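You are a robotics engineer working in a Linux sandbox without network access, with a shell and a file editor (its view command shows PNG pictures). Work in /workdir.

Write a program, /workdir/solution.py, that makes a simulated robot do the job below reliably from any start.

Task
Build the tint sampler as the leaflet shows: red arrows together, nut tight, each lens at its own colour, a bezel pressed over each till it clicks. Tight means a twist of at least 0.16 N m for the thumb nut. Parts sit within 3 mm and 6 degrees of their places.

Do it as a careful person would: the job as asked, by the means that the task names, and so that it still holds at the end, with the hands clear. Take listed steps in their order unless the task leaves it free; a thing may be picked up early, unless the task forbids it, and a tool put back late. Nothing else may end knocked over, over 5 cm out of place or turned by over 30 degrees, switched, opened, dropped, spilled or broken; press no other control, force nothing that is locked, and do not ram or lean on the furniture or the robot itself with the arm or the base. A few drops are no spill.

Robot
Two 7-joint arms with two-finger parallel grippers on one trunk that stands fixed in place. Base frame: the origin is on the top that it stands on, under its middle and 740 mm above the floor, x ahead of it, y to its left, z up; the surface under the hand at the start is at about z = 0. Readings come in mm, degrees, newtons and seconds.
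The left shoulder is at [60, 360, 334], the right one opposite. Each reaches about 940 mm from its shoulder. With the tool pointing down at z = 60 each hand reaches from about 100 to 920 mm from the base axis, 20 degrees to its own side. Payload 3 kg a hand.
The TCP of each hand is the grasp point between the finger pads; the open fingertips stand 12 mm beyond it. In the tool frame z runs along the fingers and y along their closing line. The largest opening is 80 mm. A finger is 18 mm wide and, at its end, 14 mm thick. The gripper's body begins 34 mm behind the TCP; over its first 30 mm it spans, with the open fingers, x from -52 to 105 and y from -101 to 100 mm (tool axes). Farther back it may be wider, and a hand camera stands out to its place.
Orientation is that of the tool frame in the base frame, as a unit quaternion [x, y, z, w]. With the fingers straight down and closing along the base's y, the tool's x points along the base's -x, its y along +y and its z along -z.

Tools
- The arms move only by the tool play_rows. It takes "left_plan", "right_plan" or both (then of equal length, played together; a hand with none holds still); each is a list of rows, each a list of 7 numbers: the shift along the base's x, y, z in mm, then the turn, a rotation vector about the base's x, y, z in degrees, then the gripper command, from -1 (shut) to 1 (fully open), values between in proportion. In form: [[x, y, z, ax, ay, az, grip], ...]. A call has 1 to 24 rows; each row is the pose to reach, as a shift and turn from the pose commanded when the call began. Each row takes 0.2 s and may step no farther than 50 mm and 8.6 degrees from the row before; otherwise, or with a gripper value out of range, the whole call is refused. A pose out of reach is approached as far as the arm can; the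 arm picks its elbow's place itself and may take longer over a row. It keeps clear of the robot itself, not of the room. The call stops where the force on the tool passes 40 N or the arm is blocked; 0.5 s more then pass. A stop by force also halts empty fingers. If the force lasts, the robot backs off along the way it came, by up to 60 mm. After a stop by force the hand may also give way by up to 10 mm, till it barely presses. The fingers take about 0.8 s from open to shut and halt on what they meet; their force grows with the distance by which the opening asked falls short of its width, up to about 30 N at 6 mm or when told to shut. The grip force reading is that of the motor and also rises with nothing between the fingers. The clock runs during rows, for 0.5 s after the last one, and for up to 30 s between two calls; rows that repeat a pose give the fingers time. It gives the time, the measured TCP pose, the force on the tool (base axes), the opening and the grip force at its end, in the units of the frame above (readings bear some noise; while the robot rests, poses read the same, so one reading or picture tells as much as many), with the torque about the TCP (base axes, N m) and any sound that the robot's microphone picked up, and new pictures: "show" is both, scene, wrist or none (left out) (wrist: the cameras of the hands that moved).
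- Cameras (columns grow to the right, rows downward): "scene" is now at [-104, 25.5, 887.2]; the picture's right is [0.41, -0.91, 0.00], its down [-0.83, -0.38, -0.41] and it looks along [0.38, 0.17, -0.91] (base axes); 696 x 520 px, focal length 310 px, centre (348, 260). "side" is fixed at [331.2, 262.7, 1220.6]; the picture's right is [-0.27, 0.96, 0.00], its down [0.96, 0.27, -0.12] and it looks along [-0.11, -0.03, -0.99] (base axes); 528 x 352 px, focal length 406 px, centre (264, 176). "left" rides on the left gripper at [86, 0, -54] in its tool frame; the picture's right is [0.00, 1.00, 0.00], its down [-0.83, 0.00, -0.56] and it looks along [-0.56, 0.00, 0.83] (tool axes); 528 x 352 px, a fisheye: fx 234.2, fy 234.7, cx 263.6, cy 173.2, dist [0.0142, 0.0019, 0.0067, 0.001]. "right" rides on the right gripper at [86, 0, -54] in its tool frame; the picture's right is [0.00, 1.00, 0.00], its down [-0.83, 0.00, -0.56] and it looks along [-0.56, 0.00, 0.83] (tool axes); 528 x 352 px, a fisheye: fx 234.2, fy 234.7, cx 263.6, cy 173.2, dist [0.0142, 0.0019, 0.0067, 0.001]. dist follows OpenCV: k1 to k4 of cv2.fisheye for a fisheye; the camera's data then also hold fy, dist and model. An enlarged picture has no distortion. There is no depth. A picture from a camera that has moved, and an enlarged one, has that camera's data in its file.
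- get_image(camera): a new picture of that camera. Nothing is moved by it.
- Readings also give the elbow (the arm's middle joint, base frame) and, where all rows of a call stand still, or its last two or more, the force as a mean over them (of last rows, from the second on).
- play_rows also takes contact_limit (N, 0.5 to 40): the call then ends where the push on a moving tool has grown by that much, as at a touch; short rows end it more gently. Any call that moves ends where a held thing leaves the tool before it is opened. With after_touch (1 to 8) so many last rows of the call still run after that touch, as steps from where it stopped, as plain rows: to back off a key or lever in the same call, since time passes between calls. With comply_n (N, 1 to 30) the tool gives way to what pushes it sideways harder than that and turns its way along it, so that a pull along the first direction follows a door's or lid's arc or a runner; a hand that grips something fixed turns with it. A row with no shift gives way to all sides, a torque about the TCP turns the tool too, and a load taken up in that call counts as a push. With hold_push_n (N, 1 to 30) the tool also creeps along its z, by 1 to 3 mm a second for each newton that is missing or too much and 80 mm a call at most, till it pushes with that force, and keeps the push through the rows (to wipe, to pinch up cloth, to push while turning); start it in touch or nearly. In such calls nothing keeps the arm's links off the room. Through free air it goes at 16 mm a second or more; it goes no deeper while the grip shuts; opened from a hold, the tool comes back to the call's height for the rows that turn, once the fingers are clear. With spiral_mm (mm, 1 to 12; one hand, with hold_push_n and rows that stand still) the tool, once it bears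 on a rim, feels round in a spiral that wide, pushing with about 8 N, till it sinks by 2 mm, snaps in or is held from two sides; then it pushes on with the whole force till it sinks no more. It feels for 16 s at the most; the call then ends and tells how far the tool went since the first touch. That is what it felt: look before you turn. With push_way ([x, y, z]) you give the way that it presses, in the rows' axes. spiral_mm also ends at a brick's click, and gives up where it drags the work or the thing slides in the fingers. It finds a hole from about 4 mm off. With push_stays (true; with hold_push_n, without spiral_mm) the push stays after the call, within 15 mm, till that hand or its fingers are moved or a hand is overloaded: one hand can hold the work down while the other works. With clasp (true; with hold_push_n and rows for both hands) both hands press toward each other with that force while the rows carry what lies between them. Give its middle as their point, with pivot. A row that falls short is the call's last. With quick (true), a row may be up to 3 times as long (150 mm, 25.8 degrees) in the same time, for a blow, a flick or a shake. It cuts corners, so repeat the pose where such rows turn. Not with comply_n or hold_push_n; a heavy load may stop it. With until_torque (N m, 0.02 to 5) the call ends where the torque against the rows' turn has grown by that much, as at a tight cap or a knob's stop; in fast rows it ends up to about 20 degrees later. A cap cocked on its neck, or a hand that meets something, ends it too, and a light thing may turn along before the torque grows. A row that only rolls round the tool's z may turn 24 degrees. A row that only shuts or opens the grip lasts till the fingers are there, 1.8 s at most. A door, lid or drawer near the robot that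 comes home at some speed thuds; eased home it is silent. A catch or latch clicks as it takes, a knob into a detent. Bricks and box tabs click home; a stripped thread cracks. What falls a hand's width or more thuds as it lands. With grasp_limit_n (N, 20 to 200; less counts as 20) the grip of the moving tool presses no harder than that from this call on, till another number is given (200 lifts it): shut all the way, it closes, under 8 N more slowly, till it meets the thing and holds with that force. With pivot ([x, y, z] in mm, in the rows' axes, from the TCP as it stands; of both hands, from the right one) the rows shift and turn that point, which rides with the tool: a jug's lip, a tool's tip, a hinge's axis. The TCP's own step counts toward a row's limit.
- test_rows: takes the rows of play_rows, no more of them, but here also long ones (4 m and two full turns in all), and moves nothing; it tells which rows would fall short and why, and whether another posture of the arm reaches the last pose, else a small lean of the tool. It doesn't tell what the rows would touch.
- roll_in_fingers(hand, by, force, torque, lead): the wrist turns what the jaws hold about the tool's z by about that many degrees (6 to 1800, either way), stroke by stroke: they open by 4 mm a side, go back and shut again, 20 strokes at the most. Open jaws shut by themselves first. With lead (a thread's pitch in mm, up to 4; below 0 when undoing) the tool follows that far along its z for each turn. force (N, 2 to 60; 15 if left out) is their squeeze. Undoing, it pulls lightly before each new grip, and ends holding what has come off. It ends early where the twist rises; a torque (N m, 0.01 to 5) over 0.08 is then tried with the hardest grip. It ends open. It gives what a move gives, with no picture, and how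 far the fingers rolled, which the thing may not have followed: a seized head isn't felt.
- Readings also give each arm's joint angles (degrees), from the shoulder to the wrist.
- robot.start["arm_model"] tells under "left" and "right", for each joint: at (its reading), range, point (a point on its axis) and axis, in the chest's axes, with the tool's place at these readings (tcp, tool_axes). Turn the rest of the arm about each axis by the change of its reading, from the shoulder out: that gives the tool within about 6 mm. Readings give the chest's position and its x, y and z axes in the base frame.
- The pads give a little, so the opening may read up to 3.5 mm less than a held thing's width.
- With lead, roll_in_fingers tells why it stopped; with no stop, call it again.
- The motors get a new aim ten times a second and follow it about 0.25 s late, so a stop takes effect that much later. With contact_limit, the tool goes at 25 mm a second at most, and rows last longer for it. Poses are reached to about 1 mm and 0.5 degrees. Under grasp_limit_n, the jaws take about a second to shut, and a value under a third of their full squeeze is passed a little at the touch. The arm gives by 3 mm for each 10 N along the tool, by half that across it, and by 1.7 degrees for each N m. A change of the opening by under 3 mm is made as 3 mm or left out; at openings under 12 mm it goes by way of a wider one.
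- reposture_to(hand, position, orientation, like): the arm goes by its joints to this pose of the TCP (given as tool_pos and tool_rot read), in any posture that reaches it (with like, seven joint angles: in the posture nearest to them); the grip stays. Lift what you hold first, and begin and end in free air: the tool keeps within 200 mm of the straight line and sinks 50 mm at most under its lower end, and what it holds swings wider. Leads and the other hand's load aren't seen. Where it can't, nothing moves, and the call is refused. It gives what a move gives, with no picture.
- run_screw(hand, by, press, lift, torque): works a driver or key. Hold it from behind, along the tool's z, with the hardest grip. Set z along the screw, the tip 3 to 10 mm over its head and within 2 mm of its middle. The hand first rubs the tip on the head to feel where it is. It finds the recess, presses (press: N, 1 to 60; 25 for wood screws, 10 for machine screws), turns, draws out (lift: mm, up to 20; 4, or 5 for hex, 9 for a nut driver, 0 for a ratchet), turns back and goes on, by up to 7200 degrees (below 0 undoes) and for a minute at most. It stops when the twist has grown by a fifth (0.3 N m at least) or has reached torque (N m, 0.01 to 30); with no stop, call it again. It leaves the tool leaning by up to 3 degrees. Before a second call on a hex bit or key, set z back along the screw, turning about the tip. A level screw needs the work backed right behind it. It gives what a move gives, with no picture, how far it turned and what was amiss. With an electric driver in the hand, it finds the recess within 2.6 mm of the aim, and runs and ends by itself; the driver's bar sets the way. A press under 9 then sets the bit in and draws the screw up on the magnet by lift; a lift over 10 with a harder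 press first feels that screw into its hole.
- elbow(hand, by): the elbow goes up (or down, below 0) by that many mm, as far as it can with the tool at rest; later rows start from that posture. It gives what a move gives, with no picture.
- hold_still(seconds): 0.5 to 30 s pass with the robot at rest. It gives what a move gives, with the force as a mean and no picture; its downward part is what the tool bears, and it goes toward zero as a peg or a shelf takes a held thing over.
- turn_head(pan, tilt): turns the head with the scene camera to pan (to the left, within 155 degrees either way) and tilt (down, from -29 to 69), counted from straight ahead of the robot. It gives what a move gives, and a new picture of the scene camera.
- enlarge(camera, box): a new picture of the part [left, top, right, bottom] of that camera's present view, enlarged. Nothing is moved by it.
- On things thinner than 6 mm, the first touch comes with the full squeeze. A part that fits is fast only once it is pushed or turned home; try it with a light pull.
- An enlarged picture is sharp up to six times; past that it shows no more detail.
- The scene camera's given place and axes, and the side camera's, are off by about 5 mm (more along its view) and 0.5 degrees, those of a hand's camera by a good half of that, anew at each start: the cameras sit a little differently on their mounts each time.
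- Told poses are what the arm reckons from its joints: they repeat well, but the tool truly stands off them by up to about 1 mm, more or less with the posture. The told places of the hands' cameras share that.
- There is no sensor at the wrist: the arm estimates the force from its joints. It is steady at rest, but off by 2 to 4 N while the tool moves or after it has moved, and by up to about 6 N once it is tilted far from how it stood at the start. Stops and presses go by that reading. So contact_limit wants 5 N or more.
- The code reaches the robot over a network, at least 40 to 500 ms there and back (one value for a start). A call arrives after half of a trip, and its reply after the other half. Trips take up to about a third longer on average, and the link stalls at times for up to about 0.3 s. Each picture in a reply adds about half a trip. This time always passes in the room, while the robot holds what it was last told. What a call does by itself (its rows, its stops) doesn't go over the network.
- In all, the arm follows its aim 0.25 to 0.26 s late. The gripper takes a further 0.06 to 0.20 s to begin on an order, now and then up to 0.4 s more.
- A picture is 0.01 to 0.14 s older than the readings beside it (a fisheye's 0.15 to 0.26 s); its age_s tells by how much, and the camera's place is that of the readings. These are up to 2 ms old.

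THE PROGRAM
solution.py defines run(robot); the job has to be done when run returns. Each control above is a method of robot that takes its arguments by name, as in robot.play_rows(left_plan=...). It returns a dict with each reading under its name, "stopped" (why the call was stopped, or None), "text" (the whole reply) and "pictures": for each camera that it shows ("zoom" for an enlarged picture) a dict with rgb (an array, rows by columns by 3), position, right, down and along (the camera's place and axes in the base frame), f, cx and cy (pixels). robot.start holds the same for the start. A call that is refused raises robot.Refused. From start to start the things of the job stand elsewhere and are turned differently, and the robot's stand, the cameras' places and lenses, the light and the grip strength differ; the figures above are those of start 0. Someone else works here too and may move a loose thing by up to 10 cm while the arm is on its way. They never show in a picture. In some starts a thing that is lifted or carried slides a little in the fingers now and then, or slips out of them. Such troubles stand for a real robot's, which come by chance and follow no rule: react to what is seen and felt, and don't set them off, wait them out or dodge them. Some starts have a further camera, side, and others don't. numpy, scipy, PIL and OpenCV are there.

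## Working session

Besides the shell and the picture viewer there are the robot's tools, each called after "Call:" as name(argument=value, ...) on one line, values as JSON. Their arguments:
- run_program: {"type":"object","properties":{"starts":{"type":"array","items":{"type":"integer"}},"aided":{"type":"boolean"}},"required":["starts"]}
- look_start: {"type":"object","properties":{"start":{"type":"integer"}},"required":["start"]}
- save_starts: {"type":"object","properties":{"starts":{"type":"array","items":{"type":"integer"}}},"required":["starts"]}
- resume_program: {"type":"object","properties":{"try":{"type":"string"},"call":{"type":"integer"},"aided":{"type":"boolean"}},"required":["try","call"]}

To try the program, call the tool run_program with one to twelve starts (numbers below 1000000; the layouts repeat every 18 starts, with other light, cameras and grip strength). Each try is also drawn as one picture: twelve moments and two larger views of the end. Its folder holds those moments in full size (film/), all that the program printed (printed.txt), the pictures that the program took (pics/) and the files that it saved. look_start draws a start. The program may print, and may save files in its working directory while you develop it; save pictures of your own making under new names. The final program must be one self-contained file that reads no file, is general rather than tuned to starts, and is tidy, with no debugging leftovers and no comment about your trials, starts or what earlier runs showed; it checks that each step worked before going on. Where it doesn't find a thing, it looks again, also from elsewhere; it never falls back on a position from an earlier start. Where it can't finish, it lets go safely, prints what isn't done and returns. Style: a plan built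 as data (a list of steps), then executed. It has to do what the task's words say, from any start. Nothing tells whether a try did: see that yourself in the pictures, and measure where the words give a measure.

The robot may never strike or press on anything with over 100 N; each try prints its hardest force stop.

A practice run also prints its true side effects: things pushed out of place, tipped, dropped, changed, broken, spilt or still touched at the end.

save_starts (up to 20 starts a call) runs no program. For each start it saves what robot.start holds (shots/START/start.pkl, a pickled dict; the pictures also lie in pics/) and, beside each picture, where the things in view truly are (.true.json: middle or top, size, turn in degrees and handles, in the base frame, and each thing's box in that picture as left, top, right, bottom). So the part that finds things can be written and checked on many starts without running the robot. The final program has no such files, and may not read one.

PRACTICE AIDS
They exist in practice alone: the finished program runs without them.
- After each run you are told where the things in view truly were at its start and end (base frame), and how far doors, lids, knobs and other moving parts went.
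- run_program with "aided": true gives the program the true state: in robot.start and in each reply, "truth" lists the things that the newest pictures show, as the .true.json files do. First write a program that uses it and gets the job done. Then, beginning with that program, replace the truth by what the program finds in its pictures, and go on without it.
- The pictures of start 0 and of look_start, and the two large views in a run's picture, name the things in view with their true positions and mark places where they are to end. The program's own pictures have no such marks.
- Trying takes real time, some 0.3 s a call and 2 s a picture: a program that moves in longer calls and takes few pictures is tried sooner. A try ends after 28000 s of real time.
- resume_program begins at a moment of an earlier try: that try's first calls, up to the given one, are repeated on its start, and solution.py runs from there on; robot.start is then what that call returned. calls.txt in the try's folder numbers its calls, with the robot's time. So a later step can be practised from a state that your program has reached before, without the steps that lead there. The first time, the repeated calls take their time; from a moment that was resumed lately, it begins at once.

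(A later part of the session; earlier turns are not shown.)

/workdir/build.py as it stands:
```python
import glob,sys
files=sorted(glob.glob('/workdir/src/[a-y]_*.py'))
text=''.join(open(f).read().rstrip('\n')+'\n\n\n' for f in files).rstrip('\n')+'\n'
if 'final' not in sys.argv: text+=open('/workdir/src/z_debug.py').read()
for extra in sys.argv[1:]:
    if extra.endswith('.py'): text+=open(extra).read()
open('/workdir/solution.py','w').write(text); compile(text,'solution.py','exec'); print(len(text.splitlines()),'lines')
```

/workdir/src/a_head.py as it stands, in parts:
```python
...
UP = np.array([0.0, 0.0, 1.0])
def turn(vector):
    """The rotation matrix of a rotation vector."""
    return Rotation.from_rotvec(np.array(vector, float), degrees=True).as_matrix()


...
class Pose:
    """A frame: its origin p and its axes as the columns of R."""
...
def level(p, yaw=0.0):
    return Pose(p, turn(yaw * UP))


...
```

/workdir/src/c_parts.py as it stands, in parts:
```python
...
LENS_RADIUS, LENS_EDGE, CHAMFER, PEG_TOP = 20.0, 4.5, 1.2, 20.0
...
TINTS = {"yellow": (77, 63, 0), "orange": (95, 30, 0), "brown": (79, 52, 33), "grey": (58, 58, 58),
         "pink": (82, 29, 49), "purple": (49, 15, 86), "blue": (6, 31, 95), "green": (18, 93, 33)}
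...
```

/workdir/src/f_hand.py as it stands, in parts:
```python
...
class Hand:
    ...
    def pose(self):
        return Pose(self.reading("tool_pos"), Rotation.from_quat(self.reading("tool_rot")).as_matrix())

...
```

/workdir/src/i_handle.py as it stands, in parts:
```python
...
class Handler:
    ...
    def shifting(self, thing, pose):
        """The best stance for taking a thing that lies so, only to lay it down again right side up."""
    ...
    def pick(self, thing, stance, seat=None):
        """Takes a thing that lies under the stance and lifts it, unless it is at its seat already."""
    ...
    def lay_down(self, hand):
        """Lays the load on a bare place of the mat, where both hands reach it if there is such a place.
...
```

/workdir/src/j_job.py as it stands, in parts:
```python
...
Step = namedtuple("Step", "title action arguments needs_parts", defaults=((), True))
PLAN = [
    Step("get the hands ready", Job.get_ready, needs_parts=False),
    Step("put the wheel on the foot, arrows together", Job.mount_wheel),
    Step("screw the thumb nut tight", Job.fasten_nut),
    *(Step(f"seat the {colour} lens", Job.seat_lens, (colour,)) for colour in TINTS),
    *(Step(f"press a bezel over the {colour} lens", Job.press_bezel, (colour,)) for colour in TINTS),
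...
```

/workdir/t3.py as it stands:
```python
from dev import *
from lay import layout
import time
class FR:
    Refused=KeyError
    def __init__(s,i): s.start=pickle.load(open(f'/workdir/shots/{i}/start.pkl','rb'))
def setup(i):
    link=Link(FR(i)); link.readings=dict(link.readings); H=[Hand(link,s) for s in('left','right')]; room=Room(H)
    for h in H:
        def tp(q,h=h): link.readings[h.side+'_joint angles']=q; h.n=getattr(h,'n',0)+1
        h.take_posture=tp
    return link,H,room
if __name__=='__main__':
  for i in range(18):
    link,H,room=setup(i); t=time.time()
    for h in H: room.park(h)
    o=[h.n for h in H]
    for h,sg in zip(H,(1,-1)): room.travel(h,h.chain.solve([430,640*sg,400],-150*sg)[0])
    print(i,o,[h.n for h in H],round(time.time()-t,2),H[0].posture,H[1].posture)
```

```bash
cd /workdir; cat src/j_job.py src/z_debug.py
```

```text
# ---------------------------------------------------------------- the job

NUT_START = 8.5  # how far the nut rides above the hub when it meets the thread
TIGHT = 0.3  # N m; well over what is asked, since the twist reading is coarse
NUDGES = [0 * UP, *(1.6 * heading(np.array([0, 180, 60, 240, 120, 300])))]  # where the hub feels for the post
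TRIES = 20


class Job:
    """The steps of the leaflet. Each may be begun again after a setback."""

    def __init__(self, robot):
        self.link = Link(robot)
        self.hands = [Hand(self.link, side) for side in ("left", "right")]
        self.room = Room(self.hands)
        self.stock = Stock(self.link, self.room)
        self.handler = Handler(self.room, self.stock)
        self.pockets = None  # for each colour, the seat of its lens and bezel in the wheel's frame
        self.home, self.lifted = None, False  # the sampler's first yaw, and whether it has been lifted to turn it
        self.sounds_before = {}  # for each colour, the number of sounds heard before its bezel's turn came

    def get_ready(self):
        for hand in self.hands:
            hand.rise(hand.berth[2])
            reach = (hand.pose.p - hand.chain.shoulder) * [1, 1, 0]
            hand.move(hand.pose.shifted(unit(reach) * min(440 - apart(reach), 0)))
        for hand in self.hands:
            self.room.park(hand)
        for hand in self.hands:
            hand.grip(FULL_OPENING)
            hand.calibrate()

    def mount_wheel(self):
        stock, handler, wheel = self.stock, self.handler, self.stock.wheel
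        hand = handler.visit(stock.foot, stock.foot.pose.yaw + grid([-70, 70], range(-45, 46, 15)).sum(1))
        handler.sight(hand, stock.foot)
        seat = level([*stock.foot.pose.p[:2], stock.foot.pose.p[2] + FOOT_TOP], stock.foot.pose.yaw)
        if apart(wheel.pose.p, seat.p) > AT_SEAT:
            hand, view = handler.fetch([wheel], seat)
            dots = read_dots(view, wheel.pose)
            if dots is None:
                raise Setback("the wheel's dots can't be read")
            self.pockets = {colour: Pose(POCKETS[pocket]) for colour, pocket in dots.items()}
            handler.carry(handler.over(hand, seat, [seat.yaw + hand.yaw - (hand.pose @ hand.hold).yaw]))
            handler.refit_hold(hand, hand.look(envelope(hand.pose @ hand.hold, 80, 0)))
            goal = handler.goal(hand, seat)
            hand.move(goal.shifted((HOVER - goal.p[2]) * UP))
            aims = (goal.shifted(nudge) for nudge in NUDGES)
            if not any(hand.lower(aim.shifted(27 * UP)) and hand.rock_down(aim, 27, -0.5) < 2.5 for aim in aims):
                raise Setback("the wheel did not go onto the post")
            handler.let_go(hand)
        handler.sight(hand, wheel)
        if np.linalg.norm(wheel.pose.p - seat.p) > 3 or abs(wrap(wheel.pose.yaw - seat.yaw)) > 5:
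            raise Setback("the wheel does not sit right")
        stock.fit(wheel, Pose([0, 0, 0]))
        stock.fit(stock.foot, Pose(-FOOT_TOP * UP))
        self.home = seat.yaw

    def start_nut(self):
        """Sets the nut on the stud and turns it into the thread."""
        handler, seat = self.handler, Pose((HUB_TOP + NUT_START) * UP)
        hand, _ = handler.fetch([self.stock.nut], self.stock.wheel.pose @ seat)
        stance, span = self.room.swivel(hand, grasp_point("nut", self.stock.wheel.pose @ seat), GRIPS["nut"].wide)
        goal = handler.line_up(stance, seat, 14)
        if not hand.lower(goal.shifted(6 * UP)) or hand.rock_down(goal, 6, -1.5) > 2.2:
            raise Setback("the nut did not go onto the stud")
        hand.load = None
        self.stock.fit(self.stock.nut, seat)
        hand.screw(span)
        handler.let_go(hand)

    def twist(self, hand, count):
        """Turns on in small steps; yields the twist reading after each."""
        for _ in range(count):
            hand.screw(5.0)
            yield hand.reading("wrist_torque")[2]

    def proves_tight(self, hand):
        """Takes the nut and turns it on slowly, till the twist is surely enough."""
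        idle = np.mean(list(self.twist(hand, 4)))
        self.take_nut(hand)
        twists = []
        for reading in self.twist(hand, 14):
            twists.append(reading - idle)
            if len(twists) > 4 and np.mean(twists[-4:]) > TIGHT:
                return True
        return False

    def over_nut(self):
        """The best stance for turning the nut, and the angle that it allows."""
        swivels = [self.room.swivel(hand, grasp_point("nut", self.stock.nut.pose), GRIPS["nut"].wide) for hand in self.hands]
        return max(swivels, key=lambda swivel: swivel[0].merit * (1 if swivel[0].hand.parked else 1.3))

    def straddle_nut(self, hand):
        if not hand.lower(hand.at(grasp_point("nut", self.stock.nut.pose))):
            raise Setback("the fingers met something beside the nut")

    def take_nut(self, hand):
        hand.grip(SHUT)
        if not grips(hand, "nut"):
            raise Setback("the fingers did not get the nut")

    def fasten_nut(self):
        stock, handler, nut = self.stock, self.handler, self.stock.nut
        if not lies_at(nut, stock.wheel.pose):
            self.start_nut()
        stance, span = self.over_nut()
        snug = tight = False
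        for _ in range(int(3600 / max(span, 60)) + 4):
            hand = self.room.travel(stance)
            hand.grip(GRIPS["nut"].wide)
            nut.seat = None
            stock.refit_sampler(handler.sight(hand, nut))
            place = stock.wheel.pose.inverse()(nut.pose.p)
            if not lies_at(nut, stock.wheel.pose):
                raise Setback("the nut has come off the stud")
            nut.seat = Pose(place * UP)
            if tight and place[2] > HUB_TOP + 2.5:
                raise Setback("the nut is stuck above the hub")
            if tight:
                return
            self.straddle_nut(hand)
            if snug:
                snug = tight = self.proves_tight(hand)
            else:
                self.take_nut(hand)
                snug = bool(hand.screw(span, until_torque=0.25)["stopped"])
            handler.let_go(hand)
        raise Setback("the nut does not get tight")

    def turn_sampler(self, yaw):
        """Lifts the sampler a little by its nut, and sets it down again at this yaw."""
        stock, handler = self.stock, self.handler
        for _ in range(4):
            if abs(wrap(stock.wheel.pose.yaw - yaw)) < 10:
                return
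            stance, span = self.over_nut()
            hand = self.room.travel(stance)
            hand.grip(GRIPS["nut"].wide)
            stock.refit_sampler(handler.look_at(hand, stock.nut))
            self.straddle_nut(hand)
            self.take_nut(hand)
            low, before, self.lifted = hand.aim, hand.yaw, True
            if not hand.play(hand.way(low.shifted(10 * UP), 2.0))["stopped"]:
                hand.screw(min((stock.wheel.pose.yaw - yaw) % 360, span, 180), pitch=0.0, step=ROW_TURN)
            stock.move_sampler(stock.wheel.pose.turned((hand.yaw - before) * UP))
            hand.play(hand.way(Pose(low.p, hand.aim.R), 1.5))
            handler.let_go(hand)
            view = handler.look_at(hand, stock.wheel)
            stock.refit_sampler(view, range(-20, 21, 4))
            stock.move_sampler(facing_arrow(view, "wheel", stock.wheel.pose) or stock.wheel.pose)
        raise Setback("the sampler does not turn")

    def bring_within_reach(self, kind, seat):
        """Turns the sampler if a pocket lies where no hand can work."""
        stock, options = self.stock, []
        wheel = stock.wheel.pose
        for yaw in (wheel.yaw, *(self.home + np.array([0, 180, 90, 270]))):
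            stock.move_sampler(level(wheel.p, yaw))
            options.append((min(self.handler.reaches(kind, stock.wheel.pose @ seat), 10), yaw))
            if options[-1][0] == 10:
                break
        stock.move_sampler(wheel)
        self.turn_sampler(best_of(options)[1])

    def clear_sampler(self, seat):
        """Lays what has fallen on the sampler back on the mat, but for a part that lies at this seat."""
        stock, handler = self.stock, self.handler
        for thing in [thing for kind in SMALL for thing in stock.loose(kind) if handler.on_sampler(thing)]:
            if not lies_at(thing, stock.wheel.pose @ seat):
                stance = handler.shifting(thing, thing.pose)
                if stance.merit <= 0:
                    stock.in_doubt = True
                    self.turn_sampler(stock.wheel.pose.yaw - 90)
                    raise Setback(f"the {thing.name} lay out of reach on the sampler")
                handler.pick(thing, stance, stock.wheel.pose @ seat)
                handler.lay_down(stance.hand)

    def turn_sampler_back(self):
        if self.lifted:
            self.turn_sampler(self.home)
            self.fasten_nut()

    def offset(self, thing, seat):
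        """Where a part lies as seen from its seat."""
        return (self.stock.wheel.pose @ seat).inverse()(thing.pose.p)

    def seat_lens(self, colour):
        stock, handler, lens, seat = self.stock, self.handler, self.stock.lenses[colour], self.pockets[colour]
        self.clear_sampler(seat)
        if not lies_at(lens, stock.wheel.pose @ seat):
            self.bring_within_reach("lens", seat)
            hand, _ = handler.fetch([lens], stock.wheel.pose @ seat)
            goal = handler.line_up(handler.over(hand, stock.wheel.pose @ seat), seat, 30)
            if not hand.lower(goal.shifted(7 * UP)):
                raise Setback(f"the {lens.name} met something over its pocket")
            tips_on_rim = RIM_TOP - PLATE - (goal.p[2] - TIP - (stock.wheel.pose @ seat).p[2])
            height = hand.rock_down(goal, 7, max(tips_on_rim, 0) - 1.3)
            hand.play([goal.shifted(height * UP)])
            handler.let_go(hand)
        else:
            hand = handler.visit(lens)
        for _ in range(4):
            view = handler.look_at(hand, lens)
            stock.refit_sampler(view)
            pose = lens_at_pocket(view, stock.wheel.pose @ seat)
            if pose and pose.tilt < 4:
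                return stock.fit(lens, seat)
            if pose:
                lens.pose = pose
            else:
                handler.sight(hand, lens)
            if not lies_at(lens, stock.wheel.pose @ seat):
                break
            hand = self.centre_lens(lens, stock.wheel.pose @ seat)
        raise Setback(f"the {lens.name} is not in its pocket")

    def centre_lens(self, lens, pocket):
        """Closes the fingers round a lens that rests on its pocket's rim, so that it slides in."""
        yaws = bearing(lens.pose.p - pocket.p) + grid([-90, 90], [-15, 0, 15]).sum(1)
        place = pocket.p + (RIM_TOP - PLATE + TIP + 0.6) * UP
        hand = self.room.travel(self.room.stance(self.hands, place + 3 * UP, 58.0, yaws))
        hand.grip(58.0)
        hand.lower(hand.at(place))
        hand.grip(2 * LENS_RADIUS - 1)
        hand.grip(GRIPS["lens"].wide)
        hand.rise()
        return hand

    def press(self, hand, pose):
        """Presses down from a pose, harder and harder, till something snaps; then eases off."""
        since = len(self.link.sounds)
        for depth in (3.5, 7.0, 10.0, 13.0):
            stopped = hand.play(hand.way(pose.shifted(-depth * UP), 1.5))["stopped"]
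            if stopped or self.link.clicked(since) or np.linalg.norm(hand.reading("wrist_force")) > 30:
                break
        hand.play([hand.pose])

    def set_on_rim(self, hand, seat, since):
        """Gets the held bezel over a pocket's rim, and returns the tool's goal. It fits at one yaw in thirty degrees."""
        yaws = ALL_YAWS
        for twist in (15, 7, 15, 15, 0):
            goal = self.handler.line_up(self.handler.over(hand, self.stock.wheel.pose @ seat, yaws), seat, 32)
            if hand.lower(goal.shifted(7 * UP)) and hand.rock_down(goal, 7, -0.5) < 1.7 or self.link.clicked(since):
                return goal
            hand.rise()
            yaws = goal.yaw + twist + np.arange(0.0, 360.0, 30.0)
        raise Setback("the bezel does not go over the rim")

    def press_bezel(self, colour):
        stock, handler, seat = self.stock, self.handler, self.pockets[colour]
        since = self.sounds_before.setdefault(colour, len(self.link.sounds))
        self.clear_sampler(seat)
        bezel = min(stock.loose("bezel"), key=lambda bezel: apart(self.offset(bezel, seat)))
        if not lies_at(bezel, stock.wheel.pose @ seat):
            self.bring_within_reach("bezel", seat)
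            hand, _ = handler.fetch(stock.loose("bezel"), stock.wheel.pose @ seat)
            bezel, goal = hand.load, self.set_on_rim(hand, seat, since)
            bezel.pose, hand.load = stock.wheel.pose @ seat, None
            if not self.link.clicked(since):
                self.press(hand, goal)
            handler.let_go(hand)
        else:
            hand = handler.visit(bezel)
        handler.sight(hand, bezel)
        if not self.link.clicked(since) and apart(self.offset(bezel, seat)) < 2.5:
            top = bezel.pose.p + (BEZEL_TOP + TIP) * UP
            hand.grip(2 * BEZEL_HOLE + 1)
            above = hand.at(top)
            hand.move(above.shifted(2 * UP))
            self.press(hand, above)
            hand.rise()
            handler.sight(hand, bezel)
        if not self.link.clicked(since) or np.linalg.norm(self.offset(bezel, seat)) > 3:
            handler.pick(bezel, handler.shifting(bezel, bezel.pose))
            raise Setback("the bezel did not click")
        stock.fit(bezel, seat)

    def stand_clear(self):
        for hand in self.hands:
            self.room.park(hand)

    def give_up(self):
        """Sets down what a hand still holds, right where it is."""
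        for hand in self.hands:
            with suppress(Setback):
                if hand.load:
                    hand.lower(hand.at([*hand.pose.p[:2], GRIPS[hand.load.kind].height]), feel=HOVER)
            with suppress(Setback):
                self.handler.let_go(hand)

    def attempt(self, step):
        """Does a step, and begins it again after a setback; returns the last setback if it can't be done."""
        for failures in range(TRIES):
            self.room.whim = min(0.1 * failures, 0.5)
            try:
                self.handler.free_hands()
                if step.needs_parts and (self.stock.in_doubt or failures % 4 == 3):
                    self.stock.survey()
                return step.action(self, *step.arguments)
            except Setback as setback:
                print(f"{step.title}: {setback}")
                reason = setback
        return reason


Step = namedtuple("Step", "title action arguments needs_parts", defaults=((), True))
PLAN = [
    Step("get the hands ready", Job.get_ready, needs_parts=False),
    Step("put the wheel on the foot, arrows together", Job.mount_wheel),
    Step("screw the thumb nut tight", Job.fasten_nut),
    *(Step(f"seat the {colour} lens", Job.seat_lens, (colour,)) for colour in TINTS),
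    *(Step(f"press a bezel over the {colour} lens", Job.press_bezel, (colour,)) for colour in TINTS),
    Step("leave the sampler facing as it did", Job.turn_sampler_back),
    Step("take the hands clear", Job.stand_clear, needs_parts=False),
]


def run(robot):
    job = Job(robot)
    for number, step in enumerate(PLAN):
        if job.attempt(step):
            job.give_up()
            for closing in PLAN[max(number + 1, len(PLAN) - 2):]:
                job.attempt(closing)
            print("Not done:", "; ".join(step.title for step in PLAN[number:-1] or [step]))
            return
    print("The tint sampler is built.")


# ---- development trace
import pickle as _pk, time as _tm
np.set_printoptions(precision=2, suppress=True, linewidth=200)
_T = open('trace.txt', 'w', buffering=1); _S = {'n': 0, 'link': None}
def _log(*a): print('%6.1f' % (_S['link'].readings['time_s'] if _S['link'] else 0), *a, file=_T)
def _p(P): return 'None' if P is None else '%s yaw %.1f tilt %.1f' % (P.p, P.yaw, P.tilt)
def _keep(view, tag):
    _S['n'] += 1; name = 'v%03d_%s' % (_S['n'], tag)
    d = dict(view.__dict__); d['rgb'] = d['rgb'].astype(np.uint8); d['camera'] = (view.camera.p, view.camera.R)
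    _pk.dump(d, open(name + '.pkl', 'wb')); return name
def _wrap(owner, name, after=None, before=None):
    f = owner[name] if isinstance(owner, dict) else getattr(owner, name)
    def g(*a, **k):
        if before: before(*a, **k)
        r = f(*a, **k)
        if after: after(r, *a, **k)
        return r
    owner.__setitem__(name, g) if isinstance(owner, dict) else setattr(owner, name, g)
def _call(r, link, control, **k):
    _S['link'] = link; _S['calls'] = _S.get('calls', 0) + 1
    if r.get('stopped') or r.get('heard'): _log('   ! call', _S['calls'], control, r.get('stopped'), r.get('heard'))
_wrap(Link, '__call__', _call)
_wrap(Job, 'attempt', before=lambda job, step: _log('== STEP', step.title, 'call', _S.get('calls', 0)))
def _dump(*a):
    job = _S.get('job')
    if job: _pk.dump(dict(things=[(t.kind, t.colour, t.pose and (t.pose.p, t.pose.R), t.seat and (t.seat.p, t.seat.R)) for t in job.room.things], leaflet=job.room.leaflet and (job.room.leaflet.p, job.room.leaflet.R), readings={k: v for k, v in job.link.readings.items() if k != 'pictures'}, bare=job.stock.bare, loads=[h.load and (job.room.things.index(h.load), h.hold.p, h.hold.R) for h in job.hands]), open('s%03d.pkl' % _S.get('calls', 0), 'wb'))
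_wrap(Job, 'attempt', before=lambda job, step: _S.update(job=job))
_wrap(Setback, '__init__', before=lambda s, *a: (_log('   REFUSED' if isinstance(s, Refusal) else '   SETBACK', *a, 'call', _S.get('calls', 0)), isinstance(s, Refusal) or _dump()))
_last = {}
_wrap(View, 'locate', lambda r, *a: _last.update(fit=r, all=_last.get('all', []) + [round(r.support, 2)]))
_wrap(globals(), 'pinpoint', lambda r, view, thing, *a: _log('  sight', thing.name, _p(r), 'was', thing.pose.p, _last['all'], _keep(view, thing.kind)), lambda *a: _last.update(all=[]))
_wrap(globals(), 'lens_at_pocket', lambda r, view, pocket: _log('  pocket', r and _p(pocket.inverse() @ r), _last['all'][0], max(_last['all'][1:]), _keep(view, 'pocket')), lambda *a: _last.update(all=[]))
_wrap(Stock, 'refit_sampler', lambda r, s, view, *a: _log('  wheel', _p(s.wheel.pose), 'sup %.2f' % max(_last['all'])), lambda s, view, *a: _last.update(all=[]))
_wrap(Handler, 'refit_hold', lambda r, s, h, view: _log('  hold', h.hold.p, 'tilt %.1f' % h.hold.tilt, 'sup %.2f' % _last['fit'].support, 'w', h.width), lambda s, h, view: _log('  look', _keep(view, 'hold')))
_wrap(Hand, 'rock_down', lambda r, h, goal, *a: _log('  rock', a, '%.2f' % r, 'xy', (h.pose.p - goal.p)[:2], 'F', h.reading('wrist_force'), 'w', h.width))
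_wrap(Hand, 'screw', lambda r, h, angle, *a, **k: _log('  screw', angle, 'z %.1f' % h.pose.p[2], 'Tz', h.reading('wrist_torque')[2], 'F', h.reading('wrist_force'), h.posture.round()))
_wrap(Hand, 'calibrate', lambda r, h: _log('  calibrate', r, h.mount.p))
_wrap(Room, 'travel', lambda r, room, st: _log('  travel', st.hand.side, 'merit %.1f' % st.merit, st.hand.pose.p.round(), 'yaw %.0f' % st.hand.yaw, st.hand.posture.round()))
_wrap(Stock, 'survey', lambda r, s: _log('  survey', [(t.name, *t.pose.p[:2].round().tolist()) for t in s.parts if t.seat is None]))
_wrap(Stock, 'likeliest', lambda r, s, x: _log('  round', len(r), 'weakest', sorted((round(float(s.merit(t, f)), 2), t.name, *f.pose.p.round().tolist()) for t, f in r.items())[:3]))
_wrap(Stock, 'inspect_sampler', lambda r, s: _log('  inspect', [(f.kind, round(f.support, 2), *f.pose.p.round().tolist()) for f in r]))
_wrap(globals(), 'tint_misfits', lambda r, view, lens: view.camera.p[2] < 200 and _log('  tint', sorted((round(float(v), 3), k) for k, v in r.items())[:2]))
_wrap(Job, 'press', lambda r, job, h, pose: _log('  pressed', '%.2f' % (h.pose.p[2] - pose.p[2]), 'w', h.width))
_wrap(Stock, 'fit', before=lambda s, thing, seat: _log('  FIT', thing.name, (s.wheel.pose @ seat).inverse()(thing.pose.p), 'tilt %.1f' % thing.pose.tilt))
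_wrap(globals(), 'shows_chamfer', lambda r, view, lens: _log('  chamfer', r, _keep(view, 'chamfer')))
_wrap(Handler, 'let_go', before=lambda s, h: h.load and h.pose.p[2] < 70 and not s.on_sampler(Thing('nut', pose=h.pose)) and _log('  letgo', h.load.name, h.pose.p.round(1), 'lean', h.lean, 'tilt %.0f' % (h.pose @ h.hold).tilt, 'F', h.reading('wrist_force')))

def _tp(h, q, *s, o=Hand.take_posture):
    a = h.posture
    try: o(h, q, *s)
    except Setback as e:
        _log('   LEG', h.side, a.round().tolist(), q.round().tolist(), h.load and h.load.name); raise
Hand.take_posture = _tp
```

```bash
cd /workdir; cat > x9.py <<'EOF'


# ---- practice: flip some lenses, forget it, then do the job
FLIP=Pose(LENS_EDGE*UP,turn([180,0,0]))
def flip(job,thing):
    H=job.handler; st=H.shifting(thing,thing.pose@FLIP); H.pick(thing,st); st.hand.hold=st.hand.hold@FLIP; H.lay_down(st.hand)
    thing.pose=level(thing.pose.p*[1,1,0]) if thing.pose.tilt<90 else level(thing.pose.p*[1,1,0])
_r9=np.random.default_rng()
_cols=list(_r9.choice(list(TINTS),3,replace=False))
PLAN[3:3]=[Step('flip '+c,lambda j,c:flip(j,j.stock.lenses[c]),(c,)) for c in _cols]
EOF
python build.py x9.py
```

```text
2005 lines
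```

Call:
run_program(starts=[1119,1120,1121])

```text
start 1119: the program crashed; ended at 769 s after 396 calls; force stops 0; side effects: ts grey is still touched; picture: runs/047_start1119/film.png
truly, at the start (base frame, mm): sampler foot middle [340.0, 180.0, 29.0], turned -90.0 degrees; lens wheel middle [262.0, 570.0, 12.0], turned 131.0 degrees; tinted lens disc middle [293.0, -88.0, 23.0], turned -94.0 degrees; tinted lens disc middle [230.0, -155.0, 23.0], turned -90.0 degrees; tinted lens disc middle [300.0, -225.0, 23.0], turned -90.0 degrees; tinted lens disc middle [236.0, -16.0, 23.0], turned -87.0 degrees; tinted lens disc middle [230.0, -225.0, 23.0], turned -90.0 degrees; tinted lens disc middle [308.0, -148.0, 23.0], turned -90.0 degrees; tinted lens disc middle [230.0, -85.0, 23.0], turned -90.0 degrees; tinted lens disc middle [294.0, -23.0, 23.0], turned -93.0 degrees; thumb nut middle [499.0, 397.0, 8.0], turned -46.0 degrees; bezel ring middle [385.0, -328.0, 5.0], turned 53.0 degrees; bezel ring middle [99.0, 175.0, 5.0], turned 147.0 degrees; bezel ring middle [490.0, -354.0, 5.0], turned -98.0 degrees; bezel ring middle [116.0, -160.0, 5.0], turned -95.0 degrees; bezel ring middle [416.0, -11.0, 5.0], turned 13.0 degrees
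truly, at the end (base frame, mm): sampler foot middle [339.0, 180.0, 29.0], turned -90.0 degrees; lens wheel middle [340.0, 181.0, 34.0], turned -90.0 degrees; tinted lens disc middle [485.0, 528.0, 79.0], turned 116.0 degrees; tinted lens disc middle [310.0, 106.0, 29.0], turned 75.0 degrees; tinted lens disc middle [371.0, 106.0, 29.0], turned -134.0 degrees; tinted lens disc middle [414.0, 150.0, 29.0], turned 137.0 degrees; tinted lens disc middle [230.0, -225.0, 23.0], turned -90.0 degrees; tinted lens disc middle [308.0, -148.0, 23.0], turned -90.0 degrees; tinted lens disc middle [363.0, 410.0, 3.0], turned -72.0 degrees; tinted lens disc middle [294.0, -23.0, 23.0], turned -93.0 degrees; thumb nut middle [339.0, 180.0, 54.0], turned 43.0 degrees; bezel ring middle [385.0, -328.0, 5.0], turned 53.0 degrees; bezel ring middle [99.0, 175.0, 5.0], turned 147.0 degrees; bezel ring middle [490.0, -354.0, 5.0], turned -98.0 degrees; bezel ring middle [116.0, -160.0, 5.0], turned -95.0 degrees; bezel ring middle [416.0, -11.0, 5.0], turned 13.0 degrees
screw the thumb nut tight: the nut did not go onto the stud
seat the orange lens: the right arm did not reach its posture: stopped (right hand): the held thing left the tool; the commanded pose is now the measured one
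Traceback (most recent call last):
  File "solution.py", line 1934, in run
    if job.attempt(step):
       ~~~~~~~~~~~^^^^^^
  File "solution.py", line 1957, in g
    r = f(*a, **k)
  File "solution.py", line 1957, in g
    r = f(*a, **k)
  File "solution.py", line 1912, in attempt
    return step.action(self, *step.arguments)
           ~~~~~~~~~~~^^^^^^^^^^^^^^^^^^^^^^^
  File "solution.py", line 1805, in seat_lens
    hand, _ = handler.fetch([lens], stock.wheel.pose @ seat)
              ~~~~~~~~~~~~~^^^^^^^^^^^^^^^^^^^^^^^^^^^^^^^^^
  File "solution.py", line 1530, in fetch
    self.lay_down(stance.hand)
    ~~~~~~~~~~~~~^^^^^^^^^^^^^
  File "solution.py", line 1590, in lay_down
    own = self.room.stance([hand], place + height * UP, grip.wide, lean=lean)
  File "solution.py", line 1069, in stance
    options = [best_of(self.stances(hand, place, opening, yaws, lean)) for hand in hands]
                       ~~~~~~~~~~~~^^^^^^^^^^^^^^^^^^^^^^^^^^^^^^^^^^
  File "solution.py", line 1064, in stances
    merits, postures = self.merits(hand, place, opening, yaws, lean)
                       ~~~~~~~~~~~^^^^^^^^^^^^^^^^^^^^^^^^^^^^^^^^^^
  File "solution.py", line 1054, in merits
    clear = np.minimum(*(self.clearance(hand, postures[fit], tool, posts) for postures in (high, low)))
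  File "solution.py", line 1054, in <genexpr>
    clear = np.minimum(*(self.clearance(hand, postures[fit], tool, posts) for postures in (high, low)))
                         ~~~~~~~~~~~~~~^^^^^^^^^^^^^^^^^^^^^^^^^^^^^^^^^^
  File "solution.py", line 1029, in clearance
    distance = np.where((aside > 0) & (above > 0), np.hypot(aside, above), np.maximum(aside, above)).min(2)
ValueError: zero-size array to reduction operation minimum which has no identity

start 1120: the program ran to its end; ended at 442 s after 242 calls; force stops 0; side effects: none; picture: runs/047_start1120/film.png
truly, at the start (base frame, mm): sampler foot middle [340.0, 180.0, 29.0], turned -90.0 degrees; lens wheel middle [263.0, 585.0, 12.0], turned -98.0 degrees; tinted lens disc middle [300.0, -85.0, 23.0], turned -90.0 degrees; tinted lens disc middle [227.0, -153.0, 23.0], turned -80.0 degrees; tinted lens disc middle [303.0, -230.0, 23.0], turned -97.0 degrees; tinted lens disc middle [236.0, -10.0, 23.0], turned -85.0 degrees; tinted lens disc middle [230.0, -225.0, 23.0], turned -90.0 degrees; tinted lens disc middle [305.0, -154.0, 23.0], turned -97.0 degrees; tinted lens disc middle [234.0, -91.0, 23.0], turned -92.0 degrees; tinted lens disc middle [296.0, -8.0, 23.0], turned -85.0 degrees; thumb nut middle [333.0, 392.0, 8.0], turned 131.0 degrees; bezel ring middle [355.0, -367.0, 5.0], turned 36.0 degrees; bezel ring middle [112.0, 82.0, 5.0], turned -117.0 degrees; bezel ring middle [658.0, -192.0, 5.0], turned -105.0 degrees; bezel ring middle [381.0, -235.0, 5.0], turned -115.0 degrees; bezel ring middle [394.0, -1.0, 5.0], turned 47.0 degrees
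truly, at the end (base frame, mm): sampler foot middle [339.0, 181.0, 29.0], turned -90.0 degrees; lens wheel middle [339.0, 181.0, 34.0], turned -90.0 degrees; tinted lens disc middle [300.0, -85.0, 23.0], turned -90.0 degrees; tinted lens disc middle [227.0, -153.0, 23.0], turned -80.0 degrees; tinted lens disc middle [303.0, -230.0, 23.0], turned -97.0 degrees; tinted lens disc middle [236.0, -10.0, 23.0], turned -85.0 degrees; tinted lens disc middle [230.0, -225.0, 23.0], turned -90.0 degrees; tinted lens disc middle [305.0, -154.0, 23.0], turned -97.0 degrees; tinted lens disc middle [234.0, -90.0, 23.0], turned -91.0 degrees; tinted lens disc middle [296.0, -8.0, 23.0], turned -85.0 degrees; thumb nut middle [339.0, 181.0, 54.0], turned 131.0 degrees; bezel ring middle [355.0, -367.0, 5.0], turned 36.0 degrees; bezel ring middle [112.0, 82.0, 5.0], turned -117.0 degrees; bezel ring middle [658.0, -192.0, 5.0], turned -105.0 degrees; bezel ring middle [381.0, -235.0, 5.0], turned -115.0 degrees; bezel ring middle [394.0, -1.0, 5.0], turned 47.0 degrees
flip purple: there is no clear route for the right arm
flip purple: there is no clear route for the right arm
flip purple: there is no clear route for the right arm
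flip purple: there is no clear route for the right arm
flip purple: there is no clear route for the right arm
flip purple: there is no clear route for the right arm
flip purple: there is no clear route for the right arm
flip purple: there is no clear route for the right arm
flip purple: there is no clear route for the right arm
flip purple: there is no clear route for the right arm
flip purple: there is no clear route for the right arm
flip purple: there is no clear route for the right arm
flip purple: there is no clear route for the right arm
flip purple: there is no clear route for the right arm
flip purple: there is no clear route for the right arm
flip purple: there is no clear route for the right arm
flip purple: there is no clear route for the right arm
flip purple: there is no clear route for the right arm
flip purple: there is no clear route for the right arm
flip purple: there is no clear route for the right arm
Not done: flip purple; flip grey; flip yellow; seat the yellow lens; seat the orange lens; seat the brown lens; seat the grey lens; seat the pink lens; seat the purple lens; seat the blue lens; seat the green lens; press a bezel over the yellow lens; press a bezel over the orange lens; press a bezel over the brown lens; press a bezel over the grey lens; press a bezel over the pink lens; press a bezel over the purple lens; press a bezel over the blue lens; press a bezel over the green lens; leave the sampler facing as it did

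start 1121: the program crashed; ended at 797 s after 415 calls; force stops 0; side effects: ts blue is still touched; picture: runs/047_start1121/film.png
truly, at the start (base frame, mm): sampler foot middle [362.0, 161.0, 29.0], turned -93.0 degrees; lens wheel middle [317.0, 513.0, 12.0], turned -170.0 degrees; tinted lens disc middle [294.0, -83.0, 23.0], turned -96.0 degrees; tinted lens disc middle [231.0, -158.0, 23.0], turned -95.0 degrees; tinted lens disc middle [296.0, -220.0, 23.0], turned -89.0 degrees; tinted lens disc middle [230.0, -15.0, 23.0], turned -90.0 degrees; tinted lens disc middle [225.0, -229.0, 23.0], turned -90.0 degrees; tinted lens disc middle [300.0, -155.0, 23.0], turned -90.0 degrees; tinted lens disc middle [230.0, -85.0, 23.0], turned -90.0 degrees; tinted lens disc middle [296.0, -18.0, 23.0], turned -89.0 degrees; thumb nut middle [415.0, 344.0, 8.0], turned -40.0 degrees; bezel ring middle [123.0, -99.0, 5.0], turned -69.0 degrees; bezel ring middle [116.0, 167.0, 5.0], turned -168.0 degrees; bezel ring middle [370.0, -44.0, 5.0], turned -175.0 degrees; bezel ring middle [577.0, -223.0, 5.0], turned -63.0 degrees; bezel ring middle [450.0, -38.0, 5.0], turned 171.0 degrees
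truly, at the end (base frame, mm): sampler foot middle [361.0, 162.0, 29.0], turned -93.0 degrees; lens wheel middle [361.0, 162.0, 34.0], turned -93.0 degrees; tinted lens disc middle [286.0, 135.0, 29.0], turned -159.0 degrees; tinted lens disc middle [326.0, 90.0, 29.0], turned 148.0 degrees; tinted lens disc middle [388.0, 87.0, 29.0], turned -78.0 degrees; tinted lens disc middle [433.0, 128.0, 29.0], turned 146.0 degrees; tinted lens disc middle [225.0, -229.0, 23.0], turned -90.0 degrees; tinted lens disc middle [522.0, 571.0, 79.0], turned -145.0 degrees; tinted lens disc middle [335.0, 238.0, 29.0], turned -52.0 degrees; tinted lens disc middle [289.0, 197.0, 29.0], turned -14.0 degrees; thumb nut middle [361.0, 162.0, 54.0], turned 75.0 degrees; bezel ring middle [123.0, -99.0, 5.0], turned -69.0 degrees; bezel ring middle [116.0, 167.0, 5.0], turned -168.0 degrees; bezel ring middle [370.0, -44.0, 5.0], turned -175.0 degrees; bezel ring middle [577.0, -223.0, 5.0], turned -63.0 degrees; bezel ring middle [450.0, -38.0, 5.0], turned 171.0 degrees
Traceback (most recent call last):
  File "solution.py", line 1934, in run
    if job.attempt(step):
       ~~~~~~~~~~~^^^^^^
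  File "solution.py", line 1957, in g
    r = f(*a, **k)
  File "solution.py", line 1957, in g
    r = f(*a, **k)
  File "solution.py", line 1912, in attempt
    return step.action(self, *step.arguments)
           ~~~~~~~~~~~^^^^^^^^^^^^^^^^^^^^^^^
  File "solution.py", line 1805, in seat_lens
    hand, _ = handler.fetch([lens], stock.wheel.pose @ seat)
              ~~~~~~~~~~~~~^^^^^^^^^^^^^^^^^^^^^^^^^^^^^^^^^
  File "solution.py", line 1530, in fetch
    self.lay_down(stance.hand)
    ~~~~~~~~~~~~~^^^^^^^^^^^^^
  File "solution.py", line 1590, in lay_down
    own = self.room.stance([hand], place + height * UP, grip.wide, lean=lean)
  File "solution.py", line 1069, in stance
    options = [best_of(self.stances(hand, place, opening, yaws, lean)) for hand in hands]
                       ~~~~~~~~~~~~^^^^^^^^^^^^^^^^^^^^^^^^^^^^^^^^^^
  File "solution.py", line 1064, in stances
    merits, postures = self.merits(hand, place, opening, yaws, lean)
                       ~~~~~~~~~~~^^^^^^^^^^^^^^^^^^^^^^^^^^^^^^^^^^
  File "solution.py", line 1054, in merits
    clear = np.minimum(*(self.clearance(hand, postures[fit], tool, posts) for postures in (high, low)))
  File "solution.py", line 1054, in <genexpr>
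    clear = np.minimum(*(self.clearance(hand, postures[fit], tool, posts) for postures in (high, low)))
                         ~~~~~~~~~~~~~~^^^^^^^^^^^^^^^^^^^^^^^^^^^^^^^^^^
  File "solution.py", line 1029, in clearance
    distance = np.where((aside > 0) & (above > 0), np.hypot(aside, above), np.maximum(aside, above)).min(2)
ValueError: zero-size array to reduction operation minimum which has no identity
```

```bash
cd /workdir; cat tr.sh; grep -n "STEP\|SETBACK\|chamfer\|letgo\|!" runs/047_start1120/trace.txt | head -40; tail -30 runs/047_start1120/trace.txt | cut -c1-220; ls runs/047_start1120/*.pkl | tail -30; cat t48.py
```

```text
#!/bin/bash
# tr.sh run from to [exclude]
awk -v a=$2 -v b=$3 '$1+0>=a && $1+0<=b' runs/$1*/trace.txt | grep -v "${4:-look v}" | sed 's/ yaw -\?0.0 tilt 0.0//; s/np.float64(\([0-9.]\{3\}\)[0-9]*)/\1/; s/; the commanded.*//; s/  */ /g; s/\(\[[0-9.]*, [0-9.]*, [0-9.]*\),[0-9., ]*\]/\1..]/' | cut -c1-${W:-170}
1:   0.0 == STEP get the hands ready call 0
4:  16.3 == STEP put the wheel on the foot, arrows together call 9
22:  75.2 == STEP screw the thumb nut tight call 50
31: 109.6    ! call 66 play_rows stopped in row 21 (left hand): the force on the tool changed by as much as was asked; the commanded pose now lies on the row's line, as far along as the tool got None
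50: 203.5    ! call 104 play_rows stopped in row 9 (left hand): the torque grew by the amount asked; the commanded pose is now the measured one None
84: 296.2    ! call 157 play_rows stopped in row 4 (left hand): the torque grew by the amount asked; the commanded pose is now the measured one None
110: 341.6    ! call 194 play_rows stopped in row 4 (left hand): the torque grew by the amount asked; the commanded pose is now the measured one None
132: 373.3 == STEP flip purple call 223
136: 398.7    SETBACK there is no clear route for the right arm call 233
137: 398.7    SETBACK there is no clear route for the right arm call 233
138: 398.7    SETBACK there is no clear route for the right arm call 233
139: 398.7    SETBACK there is no clear route for the right arm call 233
140: 398.7    SETBACK there is no clear route for the right arm call 233
141: 398.7    SETBACK there is no clear route for the right arm call 233
142: 398.7    SETBACK there is no clear route for the right arm call 233
143: 398.7    SETBACK there is no clear route for the right arm call 233
144: 398.7    SETBACK there is no clear route for the right arm call 233
145: 398.7    SETBACK there is no clear route for the right arm call 233
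146: 398.7    SETBACK there is no clear route for the right arm call 233
147: 398.7    SETBACK there is no clear route for the right arm call 233
148: 398.7    SETBACK there is no clear route for the right arm call 233
149: 398.7    SETBACK there is no clear route for the right arm call 233
150: 398.7    SETBACK there is no clear route for the right arm call 233
151: 398.7    SETBACK there is no clear route for the right arm call 233
152: 398.7    SETBACK there is no clear route for the right arm call 233
153: 398.7    SETBACK there is no clear route for the right arm call 233
154: 398.7    SETBACK there is no clear route for the right arm call 233
155: 398.7    SETBACK there is no clear route for the right arm call 233
156: 434.3    ! call 234 play_rows stopped in row 24 (right hand): the force on the tool changed by as much as was asked; the commanded pose now lies on the row's line, as far along as the tool got None
157: 434.3   letgo purple lens [235.3 -88.6  33.3] lean 20 tilt 180 F [-1.6 -0.9  4.3]
158: 436.4 == STEP leave the sampler facing as it did call 236
159: 436.4 == STEP take the hands clear call 236
 373.3   sight nut [338.75 182.19  45.64] yaw 0.0 tilt 0.7 was [338.88 182.08  45.46] [0.8, 0.78, 0.57, 0.83, 0.82, 0.82, 0.58, 0.59, 0.6, 0.58, 0.66, 0.67, 0.55, 0.53, 0.51] v018_nut
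 373.3   wheel [338.1  181.44  22.87] yaw 179.5 tilt 0.0 sup 0.78
 373.3 == STEP flip purple call 223
 388.7   travel right merit 24.9 [230. -90.  90.] yaw -145 [ -16.    6.   70.  158.    0.   39. -161.]
 389.8   sight purple lens [233.43 -90.48  21.35] yaw 0.0 tilt 0.0 was [230.12 -89.8   20.  ] [0.98, 0.97, 0.97] v019_lens
 389.8   tint [(0.0, 'purple'), (0.204, 'blue')]
 398.7    SETBACK there is no clear route for the right arm call 233
 398.7    SETBACK there is no clear route for the right arm call 233
 398.7    SETBACK there is no clear route for the right arm call 233
 398.7    SETBACK there is no clear route for the right arm call 233
 398.7    SETBACK there is no clear route for the right arm call 233
 398.7    SETBACK there is no clear route for the right arm call 233
 398.7    SETBACK there is no clear route for the right arm call 233
 398.7    SETBACK there is no clear route for the right arm call 233
 398.7    SETBACK there is no clear route for the right arm call 233
 398.7    SETBACK there is no clear route for the right arm call 233
 398.7    SETBACK there is no clear route for the right arm call 233
 398.7    SETBACK there is no clear route for the right arm call 233
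 398.7    SETBACK there is no clear route for the right arm call 233
 398.7    SETBACK there is no clear route for the right arm call 233
 398.7    SETBACK there is no clear route for the right arm call 233
 398.7    SETBACK there is no clear route for the right arm call 233
 398.7    SETBACK there is no clear route for the right arm call 233
 398.7    SETBACK there is no clear route for the right arm call 233
 398.7    SETBACK there is no clear route for the right arm call 233
 398.7    SETBACK there is no clear route for the right arm call 233
 434.3    ! call 234 play_rows stopped in row 24 (right hand): the force on the tool changed by as much as was asked; the commanded pose now lies on the row's line, as far along as the tool got None
 434.3   letgo purple lens [235.3 -88.6  33.3] lean 20 tilt 180 F [-1.6 -0.9  4.3]
 436.4 == STEP leave the sampler facing as it did call 236
 436.4 == STEP take the hands clear call 236
runs/047_start1120/s233.pkl
runs/047_start1120/v001_foot.pkl
runs/047_start1120/v002_wheel.pkl
runs/047_start1120/v003_hold.pkl
runs/047_start1120/v004_wheel.pkl
runs/047_start1120/v005_nut.pkl
runs/047_start1120/v006_hold.pkl
runs/047_start1120/v007_nut.pkl
runs/047_start1120/v008_nut.pkl
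runs/047_start1120/v009_nut.pkl
runs/047_start1120/v010_nut.pkl
runs/047_start1120/v011_nut.pkl
runs/047_start1120/v012_nut.pkl
runs/047_start1120/v013_nut.pkl
runs/047_start1120/v014_nut.pkl
runs/047_start1120/v015_nut.pkl
runs/047_start1120/v016_nut.pkl
runs/047_start1120/v017_nut.pkl
runs/047_start1120/v018_nut.pkl
runs/047_start1120/v019_lens.pkl
from t3 import *
import sys
def restore(f):
    d=pickle.load(open(f,'rb')); start=int(f.split('start')[1].split('/')[0])
    job=Job(FR(start%18)); job.link.readings=dict(d['readings']); st=job.stock
    job.room.things+=[Thing('peg') for _ in d['things'][len(job.room.things):]]
    for t,(k,c,p,seat) in zip(job.room.things,d['things']): t.pose=p and Pose(*p); t.seat=seat and Pose(*seat)
    job.room.leaflet=Pose(*d['leaflet']); st.bare=d['bare']
    for h,l in zip(job.hands,d['loads']):
        if l: h.load,h.hold=job.room.things[l[0]],Pose(l[1],l[2])
    return job
class Done(Exception): pass
if __name__=='__main__':
  for f in sorted(glob.glob('runs/04[45]_*/s[0-9]*.pkl')):
    job=restore(f); h=next((h for h in job.hands if h.load),None)
    if not h: continue
    def carry(st):
        t1=time.time(); r=job.room.route(h,st.posture,25.) or job.room.route(h,st.posture,10.)
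        P,_,p,A=h.chain.forward(st.posture[None]); print(f[5:],h.side,'from',h.pose.p.round(),h.lean,'to',p[0].round(),'merit %.1f'%st.merit,st.posture.round(),'route',r and len(r),'t %.1f %.1f'%(t1-t0,time.time()-t1)); raise Done
    job.handler.carry=carry; t0=time.time()
    try: job.handler.lay_down(h)
    except Done: pass
```

```bash
cd /workdir; for s in 1119 1121; do echo == $s; grep "STEP\|SETBACK\|chamfer\|letgo\|!" runs/047_start$s/trace.txt | cut -c1-200; done
```

```text
== 1119
   0.0 == STEP get the hands ready call 0
  15.8 == STEP put the wheel on the foot, arrows together call 9
  71.2 == STEP screw the thumb nut tight call 48
  99.5    ! call 61 play_rows stopped in row 21 (left hand): the force on the tool changed by as much as was asked; the commanded pose now lies on the row's line, as far along as the tool got None
  99.5    SETBACK the nut did not go onto the stud call 61
 112.1    ! call 69 play_rows stopped in row 12 (left hand): the force on the tool changed by as much as was asked; the commanded pose now lies on the row's line, as far along as the tool got None
 112.1   letgo nut [360.5 359.3  21.8] lean 0 tilt 3 F [1.3 0.3 1.9]
 307.9    ! call 151 play_rows stopped in row 9 (left hand): the torque grew by the amount asked; the commanded pose is now the measured one None
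 341.1 == STEP flip grey call 179
 375.8   letgo grey lens [479.8 519.8  59. ] lean -90 tilt 70 F [ 0.2 -0.8  5.2]
 380.1 == STEP flip purple call 195
 409.2   letgo purple lens [360.8 400.3  58.6] lean -90 tilt 70 F [ 0.5 -1.5  4.5]
 411.5 == STEP flip orange call 209
 438.2   letgo orange lens [560.  599.7  58.2] lean -90 tilt 70 F [-0.3  0.2  4.6]
 440.5 == STEP seat the yellow lens call 223
 473.4 == STEP seat the orange lens call 242
 487.0   chamfer True v026_chamfer
 499.9    ! call 257 play_rows stopped in row 12 (left hand): the force on the tool changed by as much as was asked; the commanded pose now lies on the row's line, as far along as the tool got None
 499.9   letgo orange lens [160.7 120.2  15.3] lean 0 tilt 179 F [2.  1.2 1.6]
 534.3    ! call 272 reposture_to stopped (right hand): the held thing left the tool; the commanded pose is now the measured one thud
 534.3    SETBACK the right arm did not reach its posture: stopped (right hand): the held thing left the tool; the commanded pose is now the measured one call 272
 700.3   chamfer False v031_chamfer
 715.1 == STEP seat the brown lens call 356
 747.8 == STEP seat the grey lens call 375
 768.9   chamfer True v039_chamfer
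== 1121
   0.0 == STEP get the hands ready call 0
  17.0 == STEP put the wheel on the foot, arrows together call 10
  79.3 == STEP screw the thumb nut tight call 52
 286.2    ! call 140 play_rows stopped in row 11 (left hand): the torque grew by the amount asked; the commanded pose is now the measured one None
 318.7 == STEP flip blue call 164
 350.6   letgo blue lens [520.3 560.   57.9] lean -90 tilt 70 F [-2.5  2.1  1.7]
 353.1 == STEP flip orange call 178
 386.1   letgo orange lens [479.9 638.5  58. ] lean -90 tilt 70 F [-3.3  3.   3.4]
 388.6 == STEP flip brown call 194
 420.3   letgo brown lens [560.3 678.7  58.7] lean -90 tilt 70 F [-3.1  2.   1. ]
 423.9 == STEP seat the yellow lens call 210
 456.4 == STEP seat the orange lens call 228
 472.6   chamfer True v025_chamfer
 486.5    ! call 244 play_rows stopped in row 12 (left hand): the force on the tool changed by as much as was asked; the commanded pose now lies on the row's line, as far along as the tool got None
 486.5   letgo orange lens [160.1  79.9  14.5] lean 0 tilt 179 F [ 0.7 -1.1  0.7]
 529.5   letgo orange lens [ 280.4 -359.8   58.8] lean -90 tilt 70 F [-0.1  3.7 -3.7]
 547.5   chamfer False v029_chamfer
 569.1 == STEP seat the brown lens call 284
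 590.2   chamfer True v034_chamfer
 606.0   letgo brown lens [160.5  79.5  14.4] lean 0 tilt 179 F [0.1 0.2 4. ]
 650.2   letgo brown lens [ 279.3 -361.2   58. ] lean -90 tilt 70 F [-1.2  2.3 -6.4]
 670.3   chamfer False v038_chamfer
 690.9 == STEP seat the grey lens call 344
 718.0 == STEP seat the pink lens call 360
 746.5 == STEP seat the purple lens call 377
 774.9 == STEP seat the blue lens call 394
 796.3   chamfer True v052_chamfer
```

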